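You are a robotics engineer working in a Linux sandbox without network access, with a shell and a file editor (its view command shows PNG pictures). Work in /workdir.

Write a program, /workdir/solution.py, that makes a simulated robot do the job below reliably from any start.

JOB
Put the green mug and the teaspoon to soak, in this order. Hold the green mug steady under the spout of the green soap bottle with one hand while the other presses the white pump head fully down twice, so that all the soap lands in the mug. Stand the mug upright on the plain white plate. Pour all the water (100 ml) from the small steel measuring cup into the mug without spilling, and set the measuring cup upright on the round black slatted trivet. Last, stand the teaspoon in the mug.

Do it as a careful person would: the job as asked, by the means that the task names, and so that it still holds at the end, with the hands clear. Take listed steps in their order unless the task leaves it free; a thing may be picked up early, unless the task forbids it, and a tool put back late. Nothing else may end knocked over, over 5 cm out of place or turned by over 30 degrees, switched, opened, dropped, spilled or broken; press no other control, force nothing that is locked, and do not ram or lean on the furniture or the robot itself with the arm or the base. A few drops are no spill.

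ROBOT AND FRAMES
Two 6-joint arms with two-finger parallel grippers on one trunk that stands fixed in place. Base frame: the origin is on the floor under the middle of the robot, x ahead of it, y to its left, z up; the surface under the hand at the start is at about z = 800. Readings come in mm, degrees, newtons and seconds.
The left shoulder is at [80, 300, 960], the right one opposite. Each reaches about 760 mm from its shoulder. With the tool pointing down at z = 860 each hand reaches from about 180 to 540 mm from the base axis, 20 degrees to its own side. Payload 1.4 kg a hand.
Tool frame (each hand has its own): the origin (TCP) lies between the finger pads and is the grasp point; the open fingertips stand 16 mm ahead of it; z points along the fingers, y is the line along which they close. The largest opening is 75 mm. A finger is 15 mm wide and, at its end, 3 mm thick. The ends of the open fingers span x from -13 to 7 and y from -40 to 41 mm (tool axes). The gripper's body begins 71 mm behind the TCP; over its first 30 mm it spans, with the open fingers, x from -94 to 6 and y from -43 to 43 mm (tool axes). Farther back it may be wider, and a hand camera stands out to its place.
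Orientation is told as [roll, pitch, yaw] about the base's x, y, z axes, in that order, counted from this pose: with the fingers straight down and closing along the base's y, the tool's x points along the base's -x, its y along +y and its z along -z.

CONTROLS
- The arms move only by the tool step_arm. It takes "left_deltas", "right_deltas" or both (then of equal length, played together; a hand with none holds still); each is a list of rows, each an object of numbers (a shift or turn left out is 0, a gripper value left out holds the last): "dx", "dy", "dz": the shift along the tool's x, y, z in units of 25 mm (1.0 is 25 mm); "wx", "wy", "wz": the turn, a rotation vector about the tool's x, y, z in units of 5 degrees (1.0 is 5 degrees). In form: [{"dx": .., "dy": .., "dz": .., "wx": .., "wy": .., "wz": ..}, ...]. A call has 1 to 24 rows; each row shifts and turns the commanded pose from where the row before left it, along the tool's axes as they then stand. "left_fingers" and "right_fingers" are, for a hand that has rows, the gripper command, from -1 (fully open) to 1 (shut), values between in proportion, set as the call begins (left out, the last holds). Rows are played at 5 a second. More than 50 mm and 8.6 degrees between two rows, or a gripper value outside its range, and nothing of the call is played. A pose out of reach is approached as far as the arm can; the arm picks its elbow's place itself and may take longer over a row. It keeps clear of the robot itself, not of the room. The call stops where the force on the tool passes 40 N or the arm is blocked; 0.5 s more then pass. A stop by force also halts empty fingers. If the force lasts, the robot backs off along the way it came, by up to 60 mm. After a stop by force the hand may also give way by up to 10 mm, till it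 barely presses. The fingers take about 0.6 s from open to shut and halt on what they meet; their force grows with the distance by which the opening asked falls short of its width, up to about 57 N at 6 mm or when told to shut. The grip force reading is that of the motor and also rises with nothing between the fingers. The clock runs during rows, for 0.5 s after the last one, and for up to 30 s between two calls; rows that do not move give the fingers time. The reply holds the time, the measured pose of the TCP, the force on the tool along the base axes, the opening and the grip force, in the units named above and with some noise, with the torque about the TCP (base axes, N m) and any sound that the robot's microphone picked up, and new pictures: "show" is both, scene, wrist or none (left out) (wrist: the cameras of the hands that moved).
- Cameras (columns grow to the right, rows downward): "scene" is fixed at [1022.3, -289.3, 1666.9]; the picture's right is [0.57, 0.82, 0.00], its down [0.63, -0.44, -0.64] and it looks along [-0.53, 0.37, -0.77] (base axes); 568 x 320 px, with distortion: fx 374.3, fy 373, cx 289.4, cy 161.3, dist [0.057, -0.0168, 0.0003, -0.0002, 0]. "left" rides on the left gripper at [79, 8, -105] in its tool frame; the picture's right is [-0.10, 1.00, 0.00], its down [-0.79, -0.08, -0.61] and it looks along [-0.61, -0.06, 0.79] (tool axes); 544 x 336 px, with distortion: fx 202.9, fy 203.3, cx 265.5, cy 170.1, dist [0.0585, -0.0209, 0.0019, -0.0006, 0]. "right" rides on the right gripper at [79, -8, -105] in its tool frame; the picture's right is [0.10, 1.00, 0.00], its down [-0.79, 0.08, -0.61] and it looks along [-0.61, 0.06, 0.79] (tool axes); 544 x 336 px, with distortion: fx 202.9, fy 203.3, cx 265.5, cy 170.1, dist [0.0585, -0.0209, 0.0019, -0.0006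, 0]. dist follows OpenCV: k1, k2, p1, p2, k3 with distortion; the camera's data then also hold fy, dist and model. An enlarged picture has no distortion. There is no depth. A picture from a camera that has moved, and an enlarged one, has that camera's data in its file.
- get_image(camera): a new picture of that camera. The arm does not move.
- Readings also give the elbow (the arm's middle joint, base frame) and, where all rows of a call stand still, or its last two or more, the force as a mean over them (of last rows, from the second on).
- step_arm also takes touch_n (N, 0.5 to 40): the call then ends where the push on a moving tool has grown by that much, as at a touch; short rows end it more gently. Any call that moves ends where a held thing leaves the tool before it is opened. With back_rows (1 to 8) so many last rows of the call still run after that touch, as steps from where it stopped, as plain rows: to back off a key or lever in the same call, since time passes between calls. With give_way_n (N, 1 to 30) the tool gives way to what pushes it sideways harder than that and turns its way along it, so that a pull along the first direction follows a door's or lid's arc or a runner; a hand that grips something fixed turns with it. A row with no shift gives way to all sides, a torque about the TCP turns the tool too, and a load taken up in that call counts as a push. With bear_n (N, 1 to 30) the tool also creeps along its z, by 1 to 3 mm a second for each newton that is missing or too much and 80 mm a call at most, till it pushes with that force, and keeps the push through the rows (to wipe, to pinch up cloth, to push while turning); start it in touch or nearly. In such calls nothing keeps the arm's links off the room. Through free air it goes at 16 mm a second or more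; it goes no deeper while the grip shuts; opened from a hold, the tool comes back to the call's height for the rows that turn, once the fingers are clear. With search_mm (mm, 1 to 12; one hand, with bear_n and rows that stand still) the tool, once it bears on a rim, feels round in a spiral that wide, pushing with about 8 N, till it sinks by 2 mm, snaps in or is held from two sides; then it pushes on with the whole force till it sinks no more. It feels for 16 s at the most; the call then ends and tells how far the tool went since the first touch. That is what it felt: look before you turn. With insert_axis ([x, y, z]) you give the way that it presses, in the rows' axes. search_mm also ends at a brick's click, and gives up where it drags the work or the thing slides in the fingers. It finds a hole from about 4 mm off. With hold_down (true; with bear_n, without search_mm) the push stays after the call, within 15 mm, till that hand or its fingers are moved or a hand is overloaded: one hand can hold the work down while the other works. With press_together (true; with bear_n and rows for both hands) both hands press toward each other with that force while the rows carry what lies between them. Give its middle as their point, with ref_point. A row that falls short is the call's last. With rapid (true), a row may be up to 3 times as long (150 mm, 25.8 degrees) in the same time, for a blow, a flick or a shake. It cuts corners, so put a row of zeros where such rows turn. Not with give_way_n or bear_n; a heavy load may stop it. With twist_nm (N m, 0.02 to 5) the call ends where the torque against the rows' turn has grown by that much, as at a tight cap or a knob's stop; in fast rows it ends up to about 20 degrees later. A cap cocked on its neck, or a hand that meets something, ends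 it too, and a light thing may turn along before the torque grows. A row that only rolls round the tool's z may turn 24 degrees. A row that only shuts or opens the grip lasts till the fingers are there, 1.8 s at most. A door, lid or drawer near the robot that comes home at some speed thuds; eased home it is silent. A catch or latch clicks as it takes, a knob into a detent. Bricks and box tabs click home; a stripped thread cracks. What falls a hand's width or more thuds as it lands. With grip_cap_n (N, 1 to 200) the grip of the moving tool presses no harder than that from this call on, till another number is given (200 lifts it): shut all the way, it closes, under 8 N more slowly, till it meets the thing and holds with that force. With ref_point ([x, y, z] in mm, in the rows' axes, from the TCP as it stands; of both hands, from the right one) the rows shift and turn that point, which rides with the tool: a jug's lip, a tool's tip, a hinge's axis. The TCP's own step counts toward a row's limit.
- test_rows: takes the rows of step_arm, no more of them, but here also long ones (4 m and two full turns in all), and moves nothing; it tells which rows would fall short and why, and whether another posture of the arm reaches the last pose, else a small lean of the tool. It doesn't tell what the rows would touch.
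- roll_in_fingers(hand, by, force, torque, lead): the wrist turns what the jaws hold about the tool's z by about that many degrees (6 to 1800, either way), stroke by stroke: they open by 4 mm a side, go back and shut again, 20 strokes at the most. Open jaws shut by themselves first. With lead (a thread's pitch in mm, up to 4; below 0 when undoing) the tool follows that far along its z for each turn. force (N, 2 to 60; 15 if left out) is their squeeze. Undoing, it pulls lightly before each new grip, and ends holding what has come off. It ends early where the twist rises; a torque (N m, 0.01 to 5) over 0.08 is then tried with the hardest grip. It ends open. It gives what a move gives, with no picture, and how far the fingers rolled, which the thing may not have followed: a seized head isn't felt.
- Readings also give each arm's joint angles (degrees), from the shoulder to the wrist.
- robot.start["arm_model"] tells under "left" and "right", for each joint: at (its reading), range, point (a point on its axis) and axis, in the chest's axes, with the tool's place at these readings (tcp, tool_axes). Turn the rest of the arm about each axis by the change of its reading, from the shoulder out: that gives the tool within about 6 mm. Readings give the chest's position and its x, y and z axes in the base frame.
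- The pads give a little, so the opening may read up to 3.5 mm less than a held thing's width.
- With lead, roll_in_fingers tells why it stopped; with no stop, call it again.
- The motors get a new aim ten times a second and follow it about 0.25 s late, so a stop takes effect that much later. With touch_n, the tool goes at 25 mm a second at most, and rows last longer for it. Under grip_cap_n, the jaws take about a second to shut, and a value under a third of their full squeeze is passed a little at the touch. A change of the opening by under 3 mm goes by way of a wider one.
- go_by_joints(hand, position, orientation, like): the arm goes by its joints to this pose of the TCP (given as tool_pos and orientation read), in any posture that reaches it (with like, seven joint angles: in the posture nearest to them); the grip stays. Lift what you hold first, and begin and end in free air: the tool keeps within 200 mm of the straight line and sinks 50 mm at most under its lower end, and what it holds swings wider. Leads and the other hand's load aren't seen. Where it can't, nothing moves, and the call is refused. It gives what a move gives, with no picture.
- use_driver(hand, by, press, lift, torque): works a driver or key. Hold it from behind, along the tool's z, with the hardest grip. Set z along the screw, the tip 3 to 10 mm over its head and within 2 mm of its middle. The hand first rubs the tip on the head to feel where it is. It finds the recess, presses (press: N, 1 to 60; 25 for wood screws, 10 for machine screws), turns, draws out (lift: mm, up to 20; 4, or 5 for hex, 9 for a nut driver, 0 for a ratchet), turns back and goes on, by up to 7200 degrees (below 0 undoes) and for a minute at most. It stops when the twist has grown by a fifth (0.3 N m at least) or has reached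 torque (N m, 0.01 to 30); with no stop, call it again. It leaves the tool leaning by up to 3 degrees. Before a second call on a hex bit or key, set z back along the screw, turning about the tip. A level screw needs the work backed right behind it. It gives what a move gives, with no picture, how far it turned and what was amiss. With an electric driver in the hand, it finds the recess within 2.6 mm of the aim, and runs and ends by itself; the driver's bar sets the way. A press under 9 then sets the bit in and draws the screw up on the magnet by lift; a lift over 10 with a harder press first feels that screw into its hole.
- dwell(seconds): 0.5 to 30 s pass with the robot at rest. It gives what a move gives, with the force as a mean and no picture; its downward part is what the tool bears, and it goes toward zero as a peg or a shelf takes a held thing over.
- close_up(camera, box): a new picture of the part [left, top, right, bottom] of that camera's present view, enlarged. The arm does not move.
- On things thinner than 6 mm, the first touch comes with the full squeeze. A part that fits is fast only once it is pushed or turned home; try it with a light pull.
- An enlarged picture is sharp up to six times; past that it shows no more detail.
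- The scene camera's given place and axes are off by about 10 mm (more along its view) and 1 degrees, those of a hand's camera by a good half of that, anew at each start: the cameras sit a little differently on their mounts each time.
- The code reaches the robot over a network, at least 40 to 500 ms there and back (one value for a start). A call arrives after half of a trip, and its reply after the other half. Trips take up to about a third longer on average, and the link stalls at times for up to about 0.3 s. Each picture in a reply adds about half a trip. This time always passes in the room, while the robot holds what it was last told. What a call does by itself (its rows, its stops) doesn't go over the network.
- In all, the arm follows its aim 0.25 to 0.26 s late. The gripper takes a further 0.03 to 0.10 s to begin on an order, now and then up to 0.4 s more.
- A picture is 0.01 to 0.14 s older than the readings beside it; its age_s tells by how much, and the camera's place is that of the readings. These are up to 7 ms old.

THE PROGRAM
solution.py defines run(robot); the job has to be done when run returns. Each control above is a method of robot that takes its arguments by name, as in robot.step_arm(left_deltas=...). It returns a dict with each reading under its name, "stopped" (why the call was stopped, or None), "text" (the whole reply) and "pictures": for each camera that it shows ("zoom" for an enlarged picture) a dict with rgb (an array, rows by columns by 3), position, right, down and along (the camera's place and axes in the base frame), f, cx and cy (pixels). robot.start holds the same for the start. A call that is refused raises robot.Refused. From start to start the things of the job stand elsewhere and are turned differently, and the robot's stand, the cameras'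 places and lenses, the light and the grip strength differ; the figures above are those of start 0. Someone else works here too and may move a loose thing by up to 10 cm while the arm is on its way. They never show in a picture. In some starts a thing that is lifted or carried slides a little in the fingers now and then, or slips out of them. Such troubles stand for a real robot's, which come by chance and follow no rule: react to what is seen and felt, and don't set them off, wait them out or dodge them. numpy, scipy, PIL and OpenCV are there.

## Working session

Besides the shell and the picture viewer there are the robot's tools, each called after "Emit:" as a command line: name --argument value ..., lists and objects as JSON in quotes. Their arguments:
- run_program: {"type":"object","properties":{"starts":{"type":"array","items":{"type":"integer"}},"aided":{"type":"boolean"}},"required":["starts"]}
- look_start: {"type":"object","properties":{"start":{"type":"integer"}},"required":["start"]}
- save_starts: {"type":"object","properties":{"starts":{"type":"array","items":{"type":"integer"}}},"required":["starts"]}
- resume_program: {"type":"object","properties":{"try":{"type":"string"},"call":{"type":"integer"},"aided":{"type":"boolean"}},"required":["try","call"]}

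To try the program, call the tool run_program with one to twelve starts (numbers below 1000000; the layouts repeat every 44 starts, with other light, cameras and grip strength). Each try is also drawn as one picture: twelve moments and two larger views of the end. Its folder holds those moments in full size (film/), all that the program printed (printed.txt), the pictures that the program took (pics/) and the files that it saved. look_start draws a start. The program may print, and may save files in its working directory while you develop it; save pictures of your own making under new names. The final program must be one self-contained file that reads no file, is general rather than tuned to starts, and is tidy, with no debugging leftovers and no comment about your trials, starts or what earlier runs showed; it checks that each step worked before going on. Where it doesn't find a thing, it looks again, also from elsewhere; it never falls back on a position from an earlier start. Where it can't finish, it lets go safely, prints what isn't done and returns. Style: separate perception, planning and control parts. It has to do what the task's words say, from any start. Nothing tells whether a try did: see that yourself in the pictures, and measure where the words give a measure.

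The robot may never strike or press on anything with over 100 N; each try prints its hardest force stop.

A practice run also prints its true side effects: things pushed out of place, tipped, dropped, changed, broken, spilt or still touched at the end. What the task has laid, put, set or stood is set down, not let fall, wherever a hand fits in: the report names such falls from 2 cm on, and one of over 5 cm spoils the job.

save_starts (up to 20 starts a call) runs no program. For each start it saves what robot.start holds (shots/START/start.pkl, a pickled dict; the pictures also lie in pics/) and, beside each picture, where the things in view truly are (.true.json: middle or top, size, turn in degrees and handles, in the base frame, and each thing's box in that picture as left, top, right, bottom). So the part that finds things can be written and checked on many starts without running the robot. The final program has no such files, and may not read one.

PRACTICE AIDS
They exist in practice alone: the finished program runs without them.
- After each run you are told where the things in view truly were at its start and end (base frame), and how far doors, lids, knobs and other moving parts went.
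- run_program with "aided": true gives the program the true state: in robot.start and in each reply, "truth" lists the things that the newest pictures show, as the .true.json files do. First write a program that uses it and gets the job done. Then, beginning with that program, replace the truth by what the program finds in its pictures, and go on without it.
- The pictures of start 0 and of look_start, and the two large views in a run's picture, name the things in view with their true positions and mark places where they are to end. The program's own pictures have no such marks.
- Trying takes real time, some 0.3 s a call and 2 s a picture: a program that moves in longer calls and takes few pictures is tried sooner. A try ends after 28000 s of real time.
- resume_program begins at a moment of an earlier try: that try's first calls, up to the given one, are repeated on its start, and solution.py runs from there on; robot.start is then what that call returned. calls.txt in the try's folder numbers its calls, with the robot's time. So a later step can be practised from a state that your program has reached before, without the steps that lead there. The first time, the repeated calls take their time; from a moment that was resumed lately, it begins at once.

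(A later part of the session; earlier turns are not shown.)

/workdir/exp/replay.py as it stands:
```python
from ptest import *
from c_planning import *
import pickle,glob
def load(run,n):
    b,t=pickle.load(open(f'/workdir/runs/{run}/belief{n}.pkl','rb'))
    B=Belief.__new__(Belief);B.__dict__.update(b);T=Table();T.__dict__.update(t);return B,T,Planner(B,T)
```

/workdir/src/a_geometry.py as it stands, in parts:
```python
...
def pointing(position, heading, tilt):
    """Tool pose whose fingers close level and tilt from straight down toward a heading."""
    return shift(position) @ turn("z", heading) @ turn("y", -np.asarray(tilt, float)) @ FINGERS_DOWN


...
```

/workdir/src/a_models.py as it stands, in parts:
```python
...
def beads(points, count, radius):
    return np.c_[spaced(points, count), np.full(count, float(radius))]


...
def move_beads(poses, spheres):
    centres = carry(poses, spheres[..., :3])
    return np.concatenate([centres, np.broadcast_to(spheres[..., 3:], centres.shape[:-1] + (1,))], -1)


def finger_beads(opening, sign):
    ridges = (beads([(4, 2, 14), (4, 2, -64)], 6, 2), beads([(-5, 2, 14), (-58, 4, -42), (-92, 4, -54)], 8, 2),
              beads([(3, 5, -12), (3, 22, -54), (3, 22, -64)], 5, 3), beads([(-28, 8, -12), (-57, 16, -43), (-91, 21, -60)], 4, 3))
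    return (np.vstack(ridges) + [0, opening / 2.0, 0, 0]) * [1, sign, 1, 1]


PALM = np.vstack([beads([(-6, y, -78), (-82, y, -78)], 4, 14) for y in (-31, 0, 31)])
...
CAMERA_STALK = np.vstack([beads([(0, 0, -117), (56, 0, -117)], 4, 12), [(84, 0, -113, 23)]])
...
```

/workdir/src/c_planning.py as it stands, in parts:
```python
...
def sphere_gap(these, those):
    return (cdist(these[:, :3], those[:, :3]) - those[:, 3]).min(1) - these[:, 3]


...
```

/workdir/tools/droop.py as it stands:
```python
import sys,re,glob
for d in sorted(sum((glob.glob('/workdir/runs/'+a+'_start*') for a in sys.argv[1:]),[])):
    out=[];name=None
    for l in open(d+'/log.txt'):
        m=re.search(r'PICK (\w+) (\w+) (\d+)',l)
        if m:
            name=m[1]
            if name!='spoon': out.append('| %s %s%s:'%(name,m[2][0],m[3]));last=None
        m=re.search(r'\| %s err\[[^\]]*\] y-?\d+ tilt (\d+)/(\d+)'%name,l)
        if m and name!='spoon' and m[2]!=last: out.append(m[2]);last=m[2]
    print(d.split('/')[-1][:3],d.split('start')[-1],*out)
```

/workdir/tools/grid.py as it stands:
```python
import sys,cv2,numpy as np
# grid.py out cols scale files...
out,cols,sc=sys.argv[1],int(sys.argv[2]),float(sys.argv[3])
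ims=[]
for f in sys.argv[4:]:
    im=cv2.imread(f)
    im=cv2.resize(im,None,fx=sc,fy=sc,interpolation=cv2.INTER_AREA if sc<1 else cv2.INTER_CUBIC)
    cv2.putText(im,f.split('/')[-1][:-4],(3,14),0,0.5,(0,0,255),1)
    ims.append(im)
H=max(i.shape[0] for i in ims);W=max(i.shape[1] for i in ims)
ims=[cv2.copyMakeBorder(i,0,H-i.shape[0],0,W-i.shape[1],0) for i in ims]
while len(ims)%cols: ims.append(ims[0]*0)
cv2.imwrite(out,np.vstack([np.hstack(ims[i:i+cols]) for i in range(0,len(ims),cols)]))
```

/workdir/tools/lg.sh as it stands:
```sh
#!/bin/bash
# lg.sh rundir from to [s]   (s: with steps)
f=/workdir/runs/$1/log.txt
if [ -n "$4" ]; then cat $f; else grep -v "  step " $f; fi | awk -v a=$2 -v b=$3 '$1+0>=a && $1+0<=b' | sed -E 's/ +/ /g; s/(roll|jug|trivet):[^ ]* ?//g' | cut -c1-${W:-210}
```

Emit:
run_program --starts '[36,95,96,97,98,99,100,101,102,105,106,107]' --aided true

```text
start 36: the program ran to its end; ended at 478 s after 340 calls; force stops 0; side effects: none; picture: runs/036_start36/film.png
truly, at the start (base frame, mm): mug middle [459.0, 131.0, 847.0], turned -79.0 degrees; soap pump middle [569.0, 100.0, 965.0], slid to -0.0 (shut 0.0, open 13.0); side plate middle [382.0, -112.0, 810.0], turned -113.0 degrees; measuring cup middle [415.0, 328.0, 826.0], turned -142.0 degrees; trivet middle [785.0, 222.0, 809.0], turned -180.0 degrees; teaspoon middle [594.0, 399.0, 807.0], turned 173.0 degrees; kitchen roll middle [370.0, -350.0, 915.0], turned 90.0 degrees; soap bottle middle [580.0, 100.0, 866.0], turned 0.0 degrees; plastic cup middle [773.0, -124.0, 841.0], turned 65.0 degrees; measuring jug middle [780.0, 450.0, 872.0], turned 50.0 degrees; frying pan middle [736.0, -316.0, 840.0], turned 109.0 degrees; small tray middle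 [767.0, -74.0, 810.0], turned 90.0 degrees
truly, at the end (base frame, mm): mug middle [362.0, -112.0, 854.0], turned -175.0 degrees; soap pump middle [569.0, 100.0, 965.0], slid to -0.0 (shut 0.0, open 13.0); side plate middle [382.0, -112.0, 810.0], turned -114.0 degrees; measuring cup middle [723.0, 224.0, 844.0], turned -179.0 degrees; trivet middle [785.0, 222.0, 809.0], turned 180.0 degrees; teaspoon middle [377.0, -134.0, 878.0], turned 88.0 degrees; kitchen roll middle [370.0, -350.0, 915.0], turned 90.0 degrees; skimmer middle [400.0, -650.0, 809.0], turned 90.0 degrees
truly, parts that move: soap pump slides from 0 (shut) to 13 (open) mm: -0 at the start, -0 to 3.3 on the way, -0 at the end; thermometer button slides from 0 (shut) to 2 (open) mm: -0 at the start, -0 to -0 on the way, -0 at the end
All done.

start 95: the program ran to its end; ended at 667 s after 401 calls; force stops 0; side effects: none; picture: runs/036_start95/film.png
truly, at the start (base frame, mm): mug middle [475.0, 58.0, 847.0], turned -54.0 degrees; soap pump middle [619.0, 50.0, 965.0], slid to -0.0 (shut 0.0, open 13.0); side plate middle [540.0, -150.0, 810.0], turned 90.0 degrees; measuring cup middle [434.0, 233.0, 826.0], turned -33.0 degrees; trivet middle [770.0, 180.0, 809.0], turned 90.0 degrees; teaspoon middle [624.0, 196.0, 807.0], turned 94.0 degrees; kitchen roll middle [420.0, -400.0, 915.0], turned 90.0 degrees; frying pan middle [786.0, -366.0, 840.0], turned 109.0 degrees; plastic cup middle [823.0, -174.0, 841.0], turned 65.0 degrees; soap bottle middle [630.0, 50.0, 866.0], turned 0.0 degrees; small tray middle [817.0, -124.0, 810.0], turned 90.0 degrees; skimmer middle [450.0, -700.0, 809.0], turned 90.0 degrees; tongs middle [585.0, -705.0, 815.0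], turned 90.0 degrees; measuring jug middle [830.0, 400.0, 872.0], turned 50.0 degrees
truly, at the end (base frame, mm): mug middle [559.0, -149.0, 854.0], turned 1.0 degrees; soap pump middle [619.0, 50.0, 965.0], slid to -0.0 (shut 0.0, open 13.0); side plate middle [540.0, -150.0, 810.0], turned 90.0 degrees; measuring cup middle [720.0, 202.0, 844.0], turned 149.0 degrees; trivet middle [770.0, 180.0, 809.0], turned 90.0 degrees; teaspoon middle [555.0, -165.0, 877.0], turned 137.0 degrees; kitchen roll middle [420.0, -400.0, 915.0], turned 90.0 degrees
truly, parts that move: soap pump slides from 0 (shut) to 13 (open) mm: -0 at the start, -0 to 3.5 on the way, -0 at the end; thermometer button slides from 0 (shut) to 2 (open) mm: -0 at the start, -0 to -0 on the way, -0 at the end
All done.

start 96: the program ran to its end; ended at 524 s after 360 calls; force stops 0; side effects: none; picture: runs/036_start96/film.png
truly, at the start (base frame, mm): mug middle [396.0, -123.0, 847.0], turned 124.0 degrees; soap pump middle [569.0, -200.0, 965.0], slid to -0.0 (shut 0.0, open 13.0); side plate middle [381.0, -439.0, 810.0], turned 112.0 degrees; measuring cup middle [422.0, 133.0, 826.0], turned -164.0 degrees; trivet middle [765.0, -101.0, 809.0], turned -175.0 degrees; teaspoon middle [574.0, 128.0, 807.0], turned -78.0 degrees; soap bottle middle [580.0, -200.0, 866.0], turned 0.0 degrees; kitchen roll middle [370.0, -650.0, 915.0], turned 90.0 degrees; small tray middle [767.0, -374.0, 810.0], turned 90.0 degrees; plastic cup middle [773.0, -424.0, 841.0], turned 65.0 degrees; measuring jug middle [780.0, 150.0, 872.0], turned 50.0 degrees
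truly, at the end (base frame, mm): mug middle [379.0, -424.0, 854.0], turned 91.0 degrees; soap pump middle [569.0, -200.0, 965.0], slid to -0.0 (shut 0.0, open 13.0); side plate middle [381.0, -439.0, 810.0], turned 112.0 degrees; measuring cup middle [709.0, -92.0, 844.0], turned -180.0 degrees; trivet middle [765.0, -101.0, 809.0], turned -175.0 degrees; teaspoon middle [401.0, -436.0, 877.0], turned -173.0 degrees; kitchen roll middle [370.0, -650.0, 915.0], turned 90.0 degrees
truly, parts that move: soap pump slides from 0 (shut) to 13 (open) mm: -0 at the start, -0 to 3.4 on the way, -0 at the end
All done.

start 97: the program ran to its end; ended at 540 s after 368 calls; force stops 0; side effects: none; picture: runs/036_start97/film.png
truly, at the start (base frame, mm): mug middle [363.0, -196.0, 847.0], turned 164.0 degrees; soap pump middle [569.0, -200.0, 965.0], slid to -0.0 (shut 0.0, open 13.0); side plate middle [403.0, -412.0, 810.0], turned -33.0 degrees; measuring cup middle [527.0, -40.0, 826.0], turned 155.0 degrees; trivet middle [764.0, -104.0, 809.0], turned 73.0 degrees; teaspoon middle [565.0, 114.0, 807.0], turned 38.0 degrees; soap bottle middle [580.0, -200.0, 866.0], turned 0.0 degrees; kitchen roll middle [370.0, -650.0, 915.0], turned 90.0 degrees; small tray middle [767.0, -374.0, 810.0], turned 90.0 degrees; plastic cup middle [773.0, -424.0, 841.0], turned 65.0 degrees; measuring jug middle [780.0, 150.0, 872.0], turned 50.0 degrees
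truly, at the end (base frame, mm): mug middle [401.0, -399.0, 854.0], turned 90.0 degrees; soap pump middle [569.0, -200.0, 965.0], slid to -0.0 (shut 0.0, open 13.0); side plate middle [403.0, -412.0, 810.0], turned -33.0 degrees; measuring cup middle [707.0, -92.0, 844.0], turned -179.0 degrees; trivet middle [764.0, -104.0, 809.0], turned 73.0 degrees; teaspoon middle [409.0, -396.0, 877.0], turned -99.0 degrees; kitchen roll middle [370.0, -650.0, 915.0], turned 90.0 degrees
truly, parts that move: soap pump slides from 0 (shut) to 13 (open) mm: -0 at the start, -0 to 2.1 on the way, -0 at the end
teaspoon in the mug: the right arm was stopped: stopped in row 10 (right hand): the held thing left the tool; the commanded pose is now the measured one
All done.

start 98: the program ran to its end; ended at 566 s after 390 calls; force stops 0; side effects: none; picture: runs/036_start98/film.png
truly, at the start (base frame, mm): mug middle [433.0, -21.0, 847.0], turned 18.0 degrees; soap pump middle [569.0, 0.0, 965.0], slid to -0.0 (shut 0.0, open 13.0); side plate middle [417.0, -253.0, 810.0], turned -100.0 degrees; measuring cup middle [454.0, 211.0, 826.0], turned -21.0 degrees; trivet middle [763.0, 102.0, 809.0], turned 174.0 degrees; teaspoon middle [591.0, 394.0, 807.0], turned 104.0 degrees; kitchen roll middle [370.0, -450.0, 915.0], turned 90.0 degrees; soap bottle middle [580.0, 0.0, 866.0], turned 0.0 degrees; plastic cup middle [773.0, -224.0, 841.0], turned 65.0 degrees; measuring jug middle [780.0, 350.0, 872.0], turned 50.0 degrees; small tray middle [767.0, -174.0, 810.0], turned 90.0 degrees; frying pan middle [736.0, -416.0, 840.0], turned 109.0 degrees
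truly, at the end (base frame, mm): mug middle [434.0, -255.0, 854.0], turned 0.0 degrees; soap pump middle [569.0, 0.0, 965.0], slid to -0.0 (shut 0.0, open 13.0); side plate middle [417.0, -253.0, 810.0], turned -100.0 degrees; measuring cup middle [708.0, 119.0, 844.0], turned 165.0 degrees; trivet middle [763.0, 102.0, 809.0], turned 174.0 degrees; teaspoon middle [425.0, -267.0, 875.0], turned 133.0 degrees; kitchen roll middle [370.0, -450.0, 915.0], turned 90.0 degrees
truly, parts that move: soap pump slides from 0 (shut) to 13 (open) mm: -0 at the start, -0 to 2.6 on the way, -0 at the end; thermometer button slides from 0 (shut) to 2 (open) mm: -0 at the start, -0 to -0 on the way, -0 at the end
All done.

start 99: the program ran to its end; ended at 975 s after 612 calls; force stops 0; side effects: measuring cup tipped; spilled 100 ml or g; measuring cup is still touched; measuring cup was dropped, not set down; something was spilt; picture: runs/036_start99/film.png
truly, at the start (base frame, mm): mug middle [333.0, -197.0, 847.0], turned -41.0 degrees; soap pump middle [519.0, -250.0, 965.0], slid to -0.0 (shut 0.0, open 13.0); side plate middle [378.0, -448.0, 810.0], turned 7.0 degrees; measuring cup middle [462.0, 122.0, 826.0], turned 38.0 degrees; trivet middle [700.0, -151.0, 809.0], turned 167.0 degrees; teaspoon middle [509.0, -91.0, 807.0], turned -87.0 degrees; soap bottle middle [530.0, -250.0, 866.0], turned 0.0 degrees; small tray middle [717.0, -424.0, 810.0], turned 90.0 degrees; plastic cup middle [723.0, -474.0, 841.0], turned 65.0 degrees; measuring jug middle [730.0, 100.0, 872.0], turned 50.0 degrees; kitchen roll middle [320.0, -700.0, 915.0], turned 90.0 degrees
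truly, at the end (base frame, mm): mug middle [416.0, -450.0, 854.0], turned 178.0 degrees; soap pump middle [519.0, -250.0, 965.0], slid to -0.0 (shut 0.0, open 13.0); side plate middle [433.0, -451.0, 810.0], turned 7.0 degrees; measuring cup middle [218.0, -276.0, 788.0], turned 28.0 degrees; trivet middle [700.0, -151.0, 809.0], turned 167.0 degrees; teaspoon middle [509.0, -91.0, 807.0], turned -87.0 degrees; kitchen roll middle [320.0, -700.0, 915.0], turned 90.0 degrees
truly, parts that move: soap pump slides from 0 (shut) to 13 (open) mm: -0 at the start, -0 to 4 on the way, -0 at the end; thermometer button slides from 0 (shut) to 2 (open) mm: -0 at the start, -0 to -0 on the way, -0 at the end
water in the mug: the right arm was stopped: stopped in row 12 (right hand): the held thing left the tool; the commanded pose is now the measured one
water in the mug: no hand gets at the cup
water in the mug: no hand gets at the cup
Giving up: the cup was not found
Not done: water in the mug, measuring cup on the trivet, teaspoon in the mug

start 100: the program ran to its end; ended at 654 s after 378 calls; force stops 0; side effects: none; picture: runs/036_start100/film.png
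truly, at the start (base frame, mm): mug middle [374.0, -146.0, 847.0], turned -65.0 degrees; soap pump middle [519.0, -150.0, 965.0], slid to -0.0 (shut 0.0, open 13.0); side plate middle [379.0, -362.0, 810.0], turned -2.0 degrees; measuring cup middle [405.0, 79.0, 826.0], turned 25.0 degrees; trivet middle [704.0, -41.0, 809.0], turned 108.0 degrees; teaspoon middle [548.0, 135.0, 807.0], turned 91.0 degrees; soap bottle middle [530.0, -150.0, 866.0], turned 0.0 degrees; kitchen roll middle [320.0, -600.0, 915.0], turned 90.0 degrees; small tray middle [717.0, -324.0, 810.0], turned 90.0 degrees; plastic cup middle [723.0, -374.0, 841.0], turned 65.0 degrees; measuring jug middle [730.0, 200.0, 872.0], turned 50.0 degrees
truly, at the end (base frame, mm): mug middle [402.0, -357.0, 854.0], turned 20.0 degrees; soap pump middle [519.0, -150.0, 965.0], slid to -0.0 (shut 0.0, open 13.0); side plate middle [379.0, -362.0, 810.0], turned -2.0 degrees; measuring cup middle [653.0, -43.0, 844.0], turned -165.0 degrees; trivet middle [704.0, -41.0, 809.0], turned 108.0 degrees; teaspoon middle [388.0, -386.0, 879.0], turned 109.0 degrees; kitchen roll middle [320.0, -600.0, 915.0], turned 90.0 degrees
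truly, parts that move: soap pump slides from 0 (shut) to 13 (open) mm: -0 at the start, -0 to 3.3 on the way, -0 at the end; thermometer button slides from 0 (shut) to 2 (open) mm: -0 at the start, -0 to -0 on the way, -0 at the end
All done.

start 101: the program ran to its end; ended at 589 s after 359 calls; force stops 0; side effects: none; picture: runs/036_start101/film.png
truly, at the start (base frame, mm): mug middle [318.0, -214.0, 847.0], turned -119.0 degrees; soap pump middle [469.0, -200.0, 965.0], slid to -0.0 (shut 0.0, open 13.0); side plate middle [390.0, -400.0, 810.0], turned 90.0 degrees; measuring cup middle [256.0, 95.0, 826.0], turned 122.0 degrees; trivet middle [714.0, -82.0, 809.0], turned 85.0 degrees; teaspoon middle [455.0, 40.0, 807.0], turned -46.0 degrees; soap bottle middle [480.0, -200.0, 866.0], turned 0.0 degrees; small tray middle [667.0, -374.0, 810.0], turned 90.0 degrees; plastic cup middle [673.0, -424.0, 841.0], turned 65.0 degrees; measuring jug middle [680.0, 150.0, 872.0], turned 50.0 degrees; kitchen roll middle [270.0, -650.0, 915.0], turned 90.0 degrees; probe thermometer middle [830.0, -390.0, 813.0], turned 86.0 degrees
truly, at the end (base frame, mm): mug middle [384.0, -383.0, 854.0], turned 105.0 degrees; soap pump middle [469.0, -200.0, 965.0], slid to -0.0 (shut 0.0, open 13.0); side plate middle [390.0, -400.0, 810.0], turned 90.0 degrees; measuring cup middle [677.0, -82.0, 844.0], turned 179.0 degrees; trivet middle [714.0, -82.0, 809.0], turned 85.0 degrees; teaspoon middle [403.0, -382.0, 877.0], turned -135.0 degrees; kitchen roll middle [270.0, -650.0, 915.0], turned 90.0 degrees; soap bottle middle [480.0, -200.0, 866.0], turned 0.0 degrees
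truly, parts that move: soap pump slides from 0 (shut) to 13 (open) mm: -0 at the start, -0 to 2.8 on the way, -0 at the end; thermometer button slides from 0 (shut) to 2 (open) mm: -0 at the start, -0 to -0 on the way, -0 at the end
All done.

start 102: the program ran to its end; ended at 655 s after 404 calls; force stops 0; side effects: none; picture: runs/036_start102/film.png
truly, at the start (base frame, mm): mug middle [317.0, -185.0, 847.0], turned -102.0 degrees; soap pump middle [469.0, -200.0, 965.0], slid to -0.0 (shut 0.0, open 13.0); side plate middle [337.0, -420.0, 810.0], turned -87.0 degrees; measuring cup middle [394.0, 1.0, 826.0], turned -123.0 degrees; trivet middle [718.0, -98.0, 809.0], turned 2.0 degrees; teaspoon middle [497.0, 198.0, 807.0], turned -104.0 degrees; soap bottle middle [480.0, -200.0, 866.0], turned 0.0 degrees; small tray middle [667.0, -374.0, 810.0], turned 90.0 degrees; plastic cup middle [673.0, -424.0, 841.0], turned 65.0 degrees; measuring jug middle [680.0, 150.0, 872.0], turned 50.0 degrees; kitchen roll middle [270.0, -650.0, 915.0], turned 90.0 degrees; probe thermometer middle [830.0, -390.0, 813.0], turned 86.0 degrees
truly, at the end (base frame, mm): mug middle [332.0, -407.0, 854.0], turned 105.0 degrees; soap pump middle [469.0, -200.0, 965.0], slid to -0.0 (shut 0.0, open 13.0); side plate middle [337.0, -420.0, 810.0], turned -87.0 degrees; measuring cup middle [681.0, -101.0, 844.0], turned 179.0 degrees; trivet middle [718.0, -98.0, 809.0], turned 2.0 degrees; teaspoon middle [360.0, -423.0, 878.0], turned 161.0 degrees; kitchen roll middle [270.0, -650.0, 915.0], turned 90.0 degrees; soap bottle middle [480.0, -200.0, 866.0], turned 0.0 degrees
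truly, parts that move: soap pump slides from 0 (shut) to 13 (open) mm: -0 at the start, -0 to 2.1 on the way, -0 at the end; thermometer button slides from 0 (shut) to 2 (open) mm: -0 at the start, -0 to -0 on the way, -0 at the end
teaspoon in the mug: the right arm was stopped: stopped in row 8 (right hand): the held thing left the tool; the commanded pose is now the measured one
All done.

start 105: the program ran to its end; ended at 527 s after 363 calls; force stops 0; side effects: none; picture: runs/036_start105/film.png
truly, at the start (base frame, mm): mug middle [433.0, 49.0, 847.0], turned -28.0 degrees; soap pump middle [619.0, 50.0, 965.0], slid to -0.0 (shut 0.0, open 13.0); side plate middle [540.0, -150.0, 810.0], turned 90.0 degrees; measuring cup middle [507.0, 282.0, 826.0], turned -162.0 degrees; trivet middle [770.0, 180.0, 809.0], turned 90.0 degrees; teaspoon middle [665.0, 368.0, 807.0], turned 110.0 degrees; kitchen roll middle [420.0, -400.0, 915.0], turned 90.0 degrees; frying pan middle [786.0, -366.0, 840.0], turned 109.0 degrees; soap bottle middle [630.0, 50.0, 866.0], turned 0.0 degrees; plastic cup middle [823.0, -174.0, 841.0], turned 65.0 degrees; small tray middle [817.0, -124.0, 810.0], turned 90.0 degrees; skimmer middle [450.0, -700.0, 809.0], turned 90.0 degrees; tongs middle [585.0, -705.0, 815.0], turned 90.0 degrees; measuring jug middle [830.0, 400.0, 872.0], turned 50.0 degrees
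truly, at the end (base frame, mm): mug middle [549.0, -168.0, 854.0], turned -63.0 degrees; soap pump middle [619.0, 50.0, 965.0], slid to -0.0 (shut 0.0, open 13.0); side plate middle [540.0, -150.0, 810.0], turned 90.0 degrees; measuring cup middle [735.0, 183.0, 844.0], turned -180.0 degrees; trivet middle [770.0, 180.0, 809.0], turned 90.0 degrees; teaspoon middle [555.0, -169.0, 877.0], turned 135.0 degrees; kitchen roll middle [420.0, -400.0, 915.0], turned 90.0 degrees
truly, parts that move: soap pump slides from 0 (shut) to 13 (open) mm: -0 at the start, -0 to 3.4 on the way, -0 at the end
All done.

start 106: the program ran to its end; ended at 526 s after 342 calls; force stops 0; side effects: none; picture: runs/036_start106/film.png
truly, at the start (base frame, mm): mug middle [346.0, -161.0, 847.0], turned 174.0 degrees; soap pump middle [569.0, -200.0, 965.0], slid to -0.0 (shut 0.0, open 13.0); side plate middle [419.0, -405.0, 810.0], turned -24.0 degrees; measuring cup middle [389.0, -37.0, 826.0], turned -180.0 degrees; trivet middle [745.0, -97.0, 809.0], turned 2.0 degrees; teaspoon middle [556.0, 173.0, 807.0], turned -112.0 degrees; soap bottle middle [580.0, -200.0, 866.0], turned 0.0 degrees; kitchen roll middle [370.0, -650.0, 915.0], turned 90.0 degrees; small tray middle [767.0, -374.0, 810.0], turned 90.0 degrees; plastic cup middle [773.0, -424.0, 841.0], turned 65.0 degrees; measuring jug middle [780.0, 150.0, 872.0], turned 50.0 degrees
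truly, at the end (base frame, mm): mug middle [414.0, -390.0, 854.0], turned 105.0 degrees; soap pump middle [569.0, -200.0, 965.0], slid to -0.0 (shut 0.0, open 13.0); side plate middle [419.0, -405.0, 810.0], turned -24.0 degrees; measuring cup middle [689.0, -84.0, 844.0], turned 180.0 degrees; trivet middle [745.0, -97.0, 809.0], turned 2.0 degrees; teaspoon middle [438.0, -400.0, 877.0], turned -177.0 degrees; kitchen roll middle [370.0, -650.0, 915.0], turned 90.0 degrees
truly, parts that move: soap pump slides from 0 (shut) to 13 (open) mm: -0 at the start, -0 to 1.9 on the way, -0 at the end
All done.

start 107: the program ran to its end; ended at 557 s after 384 calls; force stops 0; side effects: none; picture: runs/036_start107/film.png
truly, at the start (base frame, mm): mug middle [442.0, 68.0, 847.0], turned 90.0 degrees; soap pump middle [519.0, 50.0, 965.0], slid to -0.0 (shut 0.0, open 13.0); side plate middle [353.0, -168.0, 810.0], turned 152.0 degrees; measuring cup middle [342.0, 229.0, 826.0], turned -61.0 degrees; trivet middle [746.0, 191.0, 809.0], turned -179.0 degrees; teaspoon middle [535.0, 185.0, 807.0], turned 80.0 degrees; kitchen roll middle [320.0, -400.0, 915.0], turned 90.0 degrees; soap bottle middle [530.0, 50.0, 866.0], turned 0.0 degrees; frying pan middle [686.0, -366.0, 840.0], turned 109.0 degrees; measuring jug middle [730.0, 400.0, 872.0], turned 50.0 degrees; plastic cup middle [723.0, -174.0, 841.0], turned 65.0 degrees; small tray middle [717.0, -124.0, 810.0], turned 90.0 degrees; skimmer middle [350.0, -700.0, 809.0], turned 90.0 degrees; tongs middle [485.0, -705.0, 815.0], turned 90.0 degrees
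truly, at the end (base frame, mm): mug middle [352.0, -152.0, 854.0], turned 90.0 degrees; soap pump middle [519.0, 50.0, 965.0], slid to -0.0 (shut 0.0, open 13.0); side plate middle [353.0, -168.0, 810.0], turned 152.0 degrees; measuring cup middle [714.0, 212.0, 844.0], turned 149.0 degrees; trivet middle [746.0, 191.0, 809.0], turned -179.0 degrees; teaspoon middle [377.0, -168.0, 879.0], turned -179.0 degrees; kitchen roll middle [320.0, -400.0, 915.0], turned 90.0 degrees; skimmer middle [350.0, -700.0, 809.0], turned 90.0 degrees
truly, parts that move: soap pump slides from 0 (shut) to 13 (open) mm: -0 at the start, -0 to 2.7 on the way, -0 at the end; thermometer button slides from 0 (shut) to 2 (open) mm: -0 at the start, -0 to -0 on the way, -0 at the end
All done.
```

```bash
cd /workdir && grep -n "PICK\|TROUBLE\|BROUGHT\|MOVED" runs/036_start99/log.txt | head -30 | cut -c1-150; t=$(grep -m1 "TROUBLE" runs/036_start99/log.txt | awk '{print int($1)}'); tools/lg.sh 036_start99 $((t-45)) $((t+12)) s | cut -c1-170
```

```text
65: 114.5 PICK mug right 53 [4.1 4.1 4.1] [ 0.  0. -0.]
83: 130.5 MOVED mug [-4. -2.  1.] -4.0
97: 146.8 BROUGHT mug SoapStation () 11 3.4
170: 253.2 BROUGHT mug Station ('plate',) 12 0.0
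197: 288.7 PICK cup left 9 [3.9 4.  4.1] [-0.  0. -0.]
219: 309.3 MOVED measuring cup [ 2. -2.  0.] 0.0
229: 325.4 BROUGHT cup Station () 42 3.6
257: 365.4 PICK cup right 4 [0.6 1.2 1.2] [ 0.  0. -0.]
279: 386.5 MOVED measuring cup [3. 1. 0.] 1.0
288: 396.0 TROUBLE the right arm was stopped: stopped in row 12 (right hand): the held thing left the tool; the commanded pose is now the measured one
303: 421.7 MOVED shiitake mushroom [ 30.  64. -43.] -116.0
305: 422.9 MOVED shiitake mushroom [-30. -64.  43.] 116.0
306: 422.9 MOVED shiitake mushroom [ 30.  64. -43.] -116.0
307: 422.9 MOVED shiitake mushroom [-30. -64.  43.] 116.0
308: 422.9 MOVED shiitake mushroom [ 30.  64. -43.] -116.0
313: 425.7 MOVED shiitake mushroom [-30. -64.  43.] 116.0
314: 425.7 MOVED shiitake mushroom [ 30.  64. -43.] -116.0
316: 426.9 MOVED shiitake mushroom [-30. -64.  43.] 116.0
317: 426.9 MOVED shiitake mushroom [ 30.  64. -43.] -116.0
318: 426.9 MOVED shiitake mushroom [-30. -64.  43.] 116.0
319: 426.9 MOVED shiitake mushroom [ 30.  64. -43.] -116.0
324: 430.4 MOVED shiitake mushroom [-30. -64.  43.] 116.0
325: 430.4 MOVED shiitake mushroom [ 30.  64. -43.] -116.0
333: 440.5 MOVED spatula [52. 11.  1.] 3.0
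335: 441.7 MOVED spatula [-52. -11.  -1.] -3.0
336: 441.7 MOVED spatula [52. 11.  1.] 3.0
337: 441.7 MOVED spatula [-52. -11.  -1.] -3.0
338: 441.7 MOVED spatula [52. 11.  1.] 3.0
344: 447.3 MOVED spatula [-52. -11.  -1.] -3.0
346: 449.6 MOVED spatula [52. 11.  1.] 3.0
 354.1 step l 14 [ 231.7 431.1 1128.9] w 43.7 F [ 2.4 -0.4 2. ] 
 356.0 step r 6 [ 231.6 -430.7 1133.8] w 43.6 F [ 1.1 0.1 -0.7] 
 356.0 route right 1 m26 gaps [60. 33.4] to [ 22.5 14.3 115.4 29.2 45.7 59. ]
 360.9 step r 21 [ 397.3 -147.8 935.1] w 43.6 F [-1.7 -0.5 2.2] 
 362.0 view 61 right cup:0.60/1.0/0 spoon:0.77/0.9/1 
 362.0 view 62 scene bottle:?0.68/0.3/0,?0.67/0.3/0 cup:0.85/1.0/1 spoon:0.91/0.5/0 
 362.0 check right {'cup': True} | cup err[-3 -3 0] y0 tilt 0/0
 365.4 step r 7 [365.7 -73.6 891. ] w 43.6 F [-4.9 -1.4 -0.2] 
 365.4 PICK cup right 4 [0.6 1.2 1.2] [ 0. 0. -0.]
 366.6 view 63 right cup:0.62/1.0/0 spoon:?0.90/0.2/0,?0.90/0.2/0 
 366.6 view 64 scene bottle:?0.64/0.3/0,?0.64/0.3/0 cup:0.84/0.8/0 spoon:0.90/0.5/0 
 366.6 check right {'cup': True} | cup err[-3 -3 0] y0 tilt 0/0
 369.5 step r 4 [366. -71.3 886. ] w 43.6 F [ 1.7 -0.5 3. ] 
 370.6 step r 2 [365. -73.1 885.5] w 43.6 F [ 4. 1.8 -0.3] 
 371.6 step r 2 [364.3 -71.8 886.8] w 43.6 F [ 0.5 -0.7 -2.4] 
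 371.6 settled right miss 1.7 W 0.0
 372.8 view 65 right cup:0.63/1.0/0 spoon:?0.90/0.2/0,?0.90/0.2/0 
 372.8 view 66 scene bottle:?0.66/0.3/0,?0.66/0.3/0 cup:0.85/0.8/0 spoon:0.93/0.5/0 
 372.8 check right {'cup': True} | cup err[-2 -3 0] y0 tilt 0/0
 376.4 step r 7 [364.3 -71.9 844.6] w 43.6 F [ 1.3 -0.4 3.1] 
 377.5 step r 2 [364.5 -73.4 844.3] w 43.6 F [-1.4 1.4 -2.3] 
 378.6 step r 2 [365. -73. 844.8] w 43.6 F [-3.3 -0.3 0.6] 
 378.6 settled right miss 1.7 W 0.1
 379.8 view 67 right cup:0.53/0.7/7 spoon:?0.69/0.3/5 
 379.8 view 68 scene bottle:?0.64/0.3/0,?0.64/0.3/0 cup:0.78/0.5/0 spoon:0.92/0.6/0 
 379.8 check right {'cup': True} | cup err[-2 -3 1] y0 tilt 0/0
 381.9 step r 2 [365.5 -72.6 845.8] w 43.6 F [-3.7 -0.1 -1.5] 
 383.4 step r 4 [370.4 -72.6 850.5] w 43.6 F [ 5.4 1.6 -1.8] 
 384.4 step r 2 [367.6 -71.4 849.3] w 43.6 F [ 0.1 -0.2 -2.3] 
 384.4 settled right miss 1.5 W 0.3
 386.5 MOVED measuring cup [3. 1. 0.] 1.0
 386.5 step r 6 [367.9 -71.9 849.3] w 17.8 F [2.6 0.1 0.5] 
 388.2 step r 5 [365.9 -71.9 851.5] w 17.8 F [-0.7 -1.2 -5.9] 
 390.5 step r 8 [366.9 -71.9 898.5] w 17.8 F [-0.1 0.4 -4.4] 
 391.7 view 69 right cup:0.63/0.4/0 
 391.7 view 70 scene cup:0.83/0.7/1 
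 391.7 check right {'cup': True} | cup err[-3 -3 1] y0 tilt 0/0
 391.7 route right 2 m26 gaps [47.8 24. ] to [ 6.9 13.8 96.1 59.1 -47.7 -69.8]
 396.0 step r 14 [ 434.6 -130.3 1004.5] w 0.0 F [ 0.5 -0.4 1.5] stopped in row 12 (right hand): the held thing left the tool; the commanded pose is now the measured one
 396.0 TROUBLE the right arm was stopped: stopped in row 12 (right hand): the held thing left the tool; the commanded pose is now the measured one
 396.0 RECOVER 70
 398.1 step r 6 [ 434. -130.4 1003.1] w 20.0 F [-0.9 -0.7 -0.1] 
 398.1 route right 1 m26 gaps [60. 60.] to [-39. -33.7 100.5 68.2 2.9 2.9]
 402.6 step r 19 [ 231.5 -429. 1130.7] w 20.0 F [ 0.3 -0.7 -4.9] 
 402.6 find scene cup False 0.48/1.0 
 402.6 look_at [470. -65. 800.]
 402.6 route right 2 m26 gaps [60. 60.] to [ 24.9 27.9 90.5 39.6 -15. -29. ]
```

```bash
cd /workdir && python3 tools/grid.py /tmp/g.png 2 1 runs/036_start99/v067.jpg runs/036_start99/v068.jpg runs/036_start99/v069.jpg runs/036_start99/v070.jpg; python3 tools/droop.py 035 036
```

```text
035 32 | mug r2: 0 1 2 | cup l8: 0 2 1 | cup l4: 0 2 1 23 7
035 34 | mug r21: 0 1 | cup l6: 0 8 25 11 23 45 | cup l4: 0 1
035 36 | mug l73: 0 2 1 2 1 0 | cup l6: 0
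035 37 | mug r29: 0 3 1 4 | cup l2: 0 1 0 | cup r5: 0 1 2 24 1 0
035 38 | mug r2: 0 1 2 4 | cup l4: 0 1 2 1 22 3
035 39 | mug r0: 0 1 | cup l9: 0 1 0 | cup r4: 0 2 0 25 8 7
035 40 | mug r29: 0 2 4 2 6 | cup r4: 0 1 22 1
035 41 | mug r29: 0 | mug r57: 0 3 1 0 3 | cup r3: 0 1 4 2 23 11
035 42 | mug r48: 0 1 0 | mug r2: 0 3 1 0 1 3 1 | cup r6: 0 1 14 4 21 18 0 | cup l4: 0 2 1
035 43 | mug l1: 0 21 0 | mug r0: 0 1 0 2 | cup l7: 0 2 1 | cup l4: 0 2 1 22 1 0
035 71 | mug r2: | mug r2: 0 24 | mug r2: 0 1 2 3 | cup r5: 0 23 | cup r5: 0 1 22 11 0 | cup l5: 0 1
035 79 | mug r2: 0 1 2 0 | mug l3: 0 1 0 1 0 | mug r2: 0 1 2 3 | cup r4: 0 3 19 4 0 | cup l5: 0 2 1
036 100 | mug r29: 0 4 2 1 2 5 | cup l9: 0 2 3 0 | cup r4: 0 14 7 27 21
036 101 | mug r1: 0 1 0 1 | cup l0: 0 1 0 | cup r4: 0 1 22 1
036 102 | mug r1: 0 1 2 | cup r4: 0 3 0 22 3
036 105 | mug l29: 0 3 1 4 3 | cup l4: 0 2 20 2 1
036 106 | mug r0: 0 1 0 1 0 2 1 | cup r4: 0 2 21 1
036 107 | mug l1: 0 2 0 1 | cup l7: 0 1 | cup l4: 0 1 2 23 0
036 36 | mug l45: 0 2 0 1 3 | cup l4: 0 1 0 1 23 0 1
036 95 | mug r73: 0 2 1 0 | cup l7: 0 2 | cup l5: 0 1 0 22 1
036 96 | mug r0: 0 3 2 0 6 5 | cup r5: 0 1 22 1 2
036 97 | mug r0: 0 1 2 4 | cup r5: 0 1 23 1
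036 98 | mug r13: 0 2 1 2 | cup l8: 0 1 | cup l4: 0 22 1
036 99 | mug r53: 0 1 0 1 0 2 | cup l9: 0 1 8 0 | cup r4: 0
```

View /tmp/g.png

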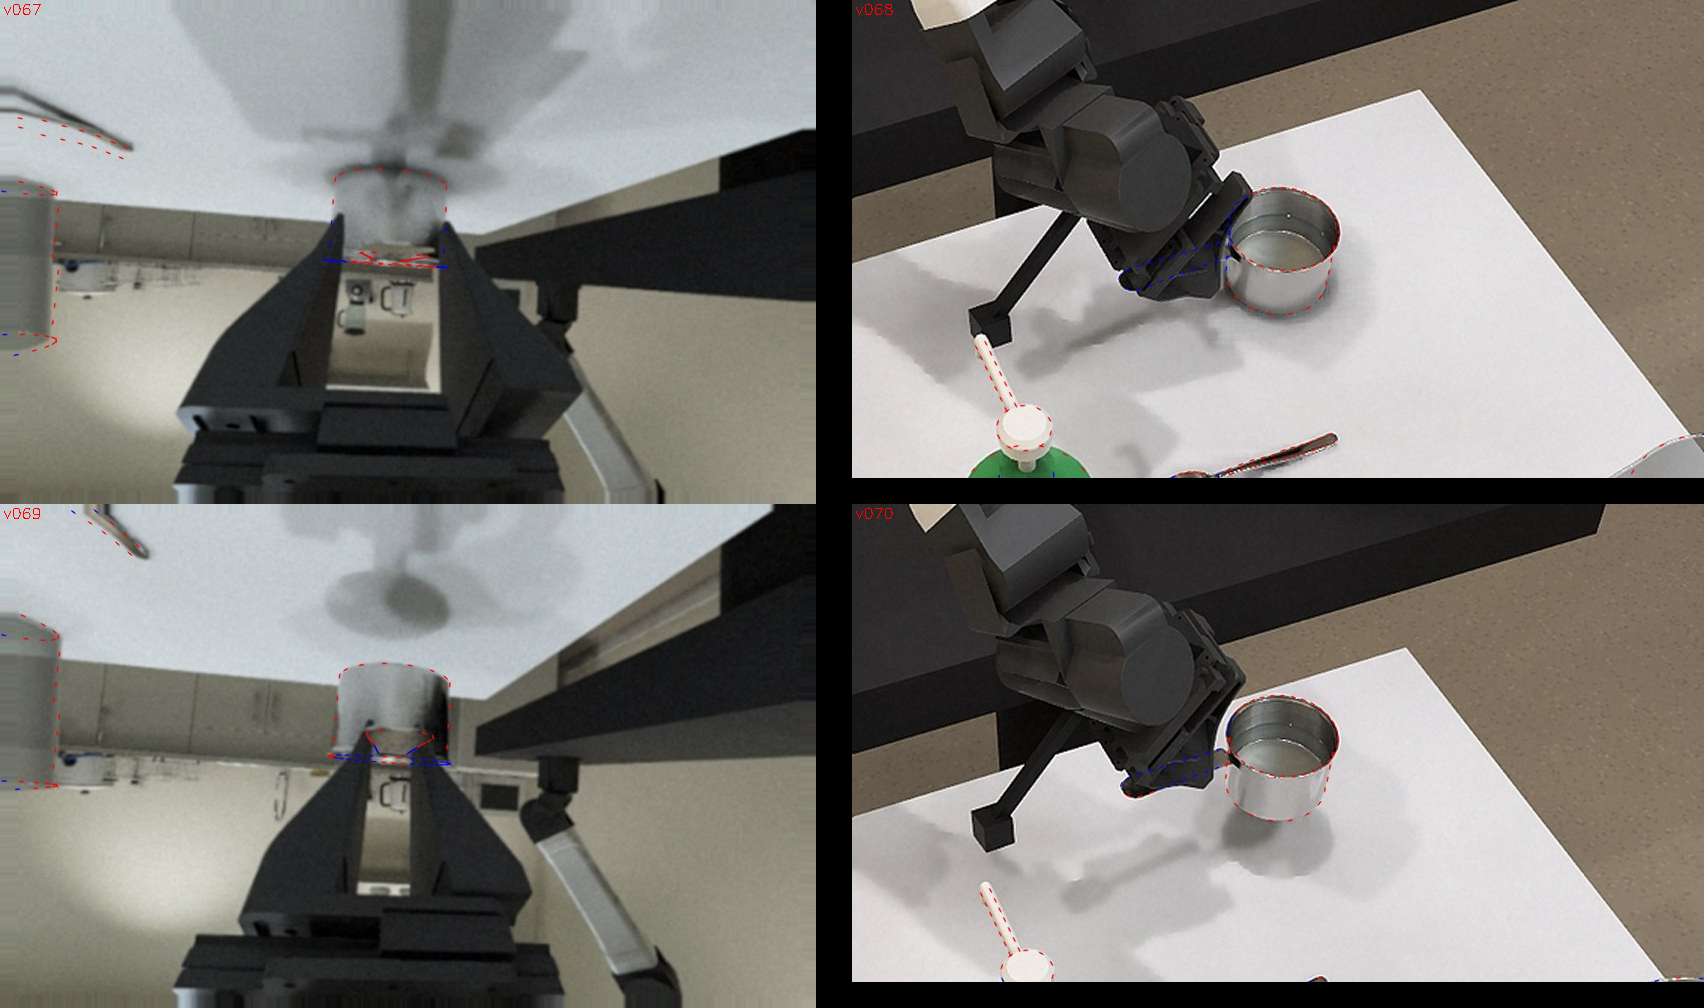

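```bash
cd /workdir/exp && cat > /tmp/cg.py <<'E'
from replay import *
def rep(along,z,heading,tilt):
    T=pointing([along,0,z],heading,tilt);out=[]
    for op in (44,18):
      for part in (np.vstack([finger_beads(op,1),finger_beads(op,-1)]),PALM,CAMERA_STALK)[:3 if op==44 else 1]:
        b=move_beads(T,part);o=np.hypot(b[:,0],b[:,1])-39;v=b[:,2]-52
        d=np.hypot(np.maximum(o,0),np.maximum(v,0))+np.minimum(np.maximum(o,v),0)-b[:,3];out.append(d.min())
    cam=move_beads(T,CAMERA_STALK);f=move_beads(T,finger_beads(18,1))
    h=move_beads(T,np.vstack([PALM,CAMERA_STALK]));hg=sphere_gap(beads([(48,0,50),(124,0,50)],12,2),h).min()
    print((along,z,heading,tilt),'cupgap fing/palm/cam/closed',np.round(out),'cam-table %.0f'%(cam[:,2]-cam[:,3]).min(),'overlap %.0f'%(50.4-(f[:,2]-f[:,3]).min()),'handle-hand %.0f'%hg)
for a,h,t in ((76,180,0),(76,180,15),(74,180,28),(74,180,40),(74,180,50),(88,180,50),(88,180,59),(66,0,0),(66,0,15),(66,0,28),(66,0,40)):
    rep(a,49.5,h,t);rep(a,42,h,t)
E
PYTHONPATH=.:$PYTHONPATH python3 /tmp/cg.py
```

```text
(76, 49.5, 180, 0) cupgap fing/palm/cam/closed [ 15.  62. 108.  11.] cam-table 140 overlap 17 handle-hand 62
(76, 42, 180, 0) cupgap fing/palm/cam/closed [ 11.  54. 101.   9.] cam-table 132 overlap 24 handle-hand 54
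(76, 49.5, 180, 15) cupgap fing/palm/cam/closed [ 21.  71. 117.  18.] cam-table 114 overlap 17 handle-hand 60
(76, 42, 180, 15) cupgap fing/palm/cam/closed [ 18.  64. 111.  14.] cam-table 106 overlap 25 handle-hand 53
(74, 49.5, 180, 28) cupgap fing/palm/cam/closed [ 23.  78. 123.  19.] cam-table 87 overlap 17 handle-hand 55
(74, 42, 180, 28) cupgap fing/palm/cam/closed [ 22.  72. 118.  18.] cam-table 79 overlap 25 handle-hand 48
(74, 49.5, 180, 40) cupgap fing/palm/cam/closed [ 25.  85. 128.  21.] cam-table 59 overlap 16 handle-hand 47
(74, 42, 180, 40) cupgap fing/palm/cam/closed [ 24.  79. 124.  20.] cam-table 52 overlap 24 handle-hand 40
(74, 49.5, 180, 50) cupgap fing/palm/cam/closed [ 24.  89. 132.  20.] cam-table 35 overlap 15 handle-hand 39
(74, 42, 180, 50) cupgap fing/palm/cam/closed [ 24.  84. 129.  20.] cam-table 27 overlap 22 handle-hand 31
(88, 49.5, 180, 50) cupgap fing/palm/cam/closed [ 37. 100. 145.  34.] cam-table 35 overlap 15 handle-hand 42
(88, 42, 180, 50) cupgap fing/palm/cam/closed [ 37.  95. 141.  34.] cam-table 27 overlap 22 handle-hand 35
(88, 49.5, 180, 59) cupgap fing/palm/cam/closed [ 36. 105. 148.  33.] cam-table 13 overlap 14 handle-hand 37
(88, 42, 180, 59) cupgap fing/palm/cam/closed [ 36. 101. 146.  33.] cam-table 5 overlap 21 handle-hand 31
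(66, 49.5, 0, 0) cupgap fing/palm/cam/closed [25. 68. 88. 22.] cam-table 140 overlap 17 handle-hand 62
(66, 42, 0, 0) cupgap fing/palm/cam/closed [25. 62. 80. 22.] cam-table 132 overlap 24 handle-hand 54
(66, 49.5, 0, 15) cupgap fing/palm/cam/closed [25. 61. 62. 21.] cam-table 114 overlap 17 handle-hand 60
(66, 42, 0, 15) cupgap fing/palm/cam/closed [22. 54. 55. 18.] cam-table 106 overlap 25 handle-hand 53
(66, 49.5, 0, 28) cupgap fing/palm/cam/closed [21. 55. 39. 18.] cam-table 87 overlap 17 handle-hand 56
(66, 42, 0, 28) cupgap fing/palm/cam/closed [19. 48. 32. 15.] cam-table 79 overlap 25 handle-hand 49
(66, 49.5, 0, 40) cupgap fing/palm/cam/closed [18. 47. 21. 14.] cam-table 59 overlap 16 handle-hand 53
(66, 42, 0, 40) cupgap fing/palm/cam/closed [14. 40. 16. 11.] cam-table 52 overlap 24 handle-hand 46
```

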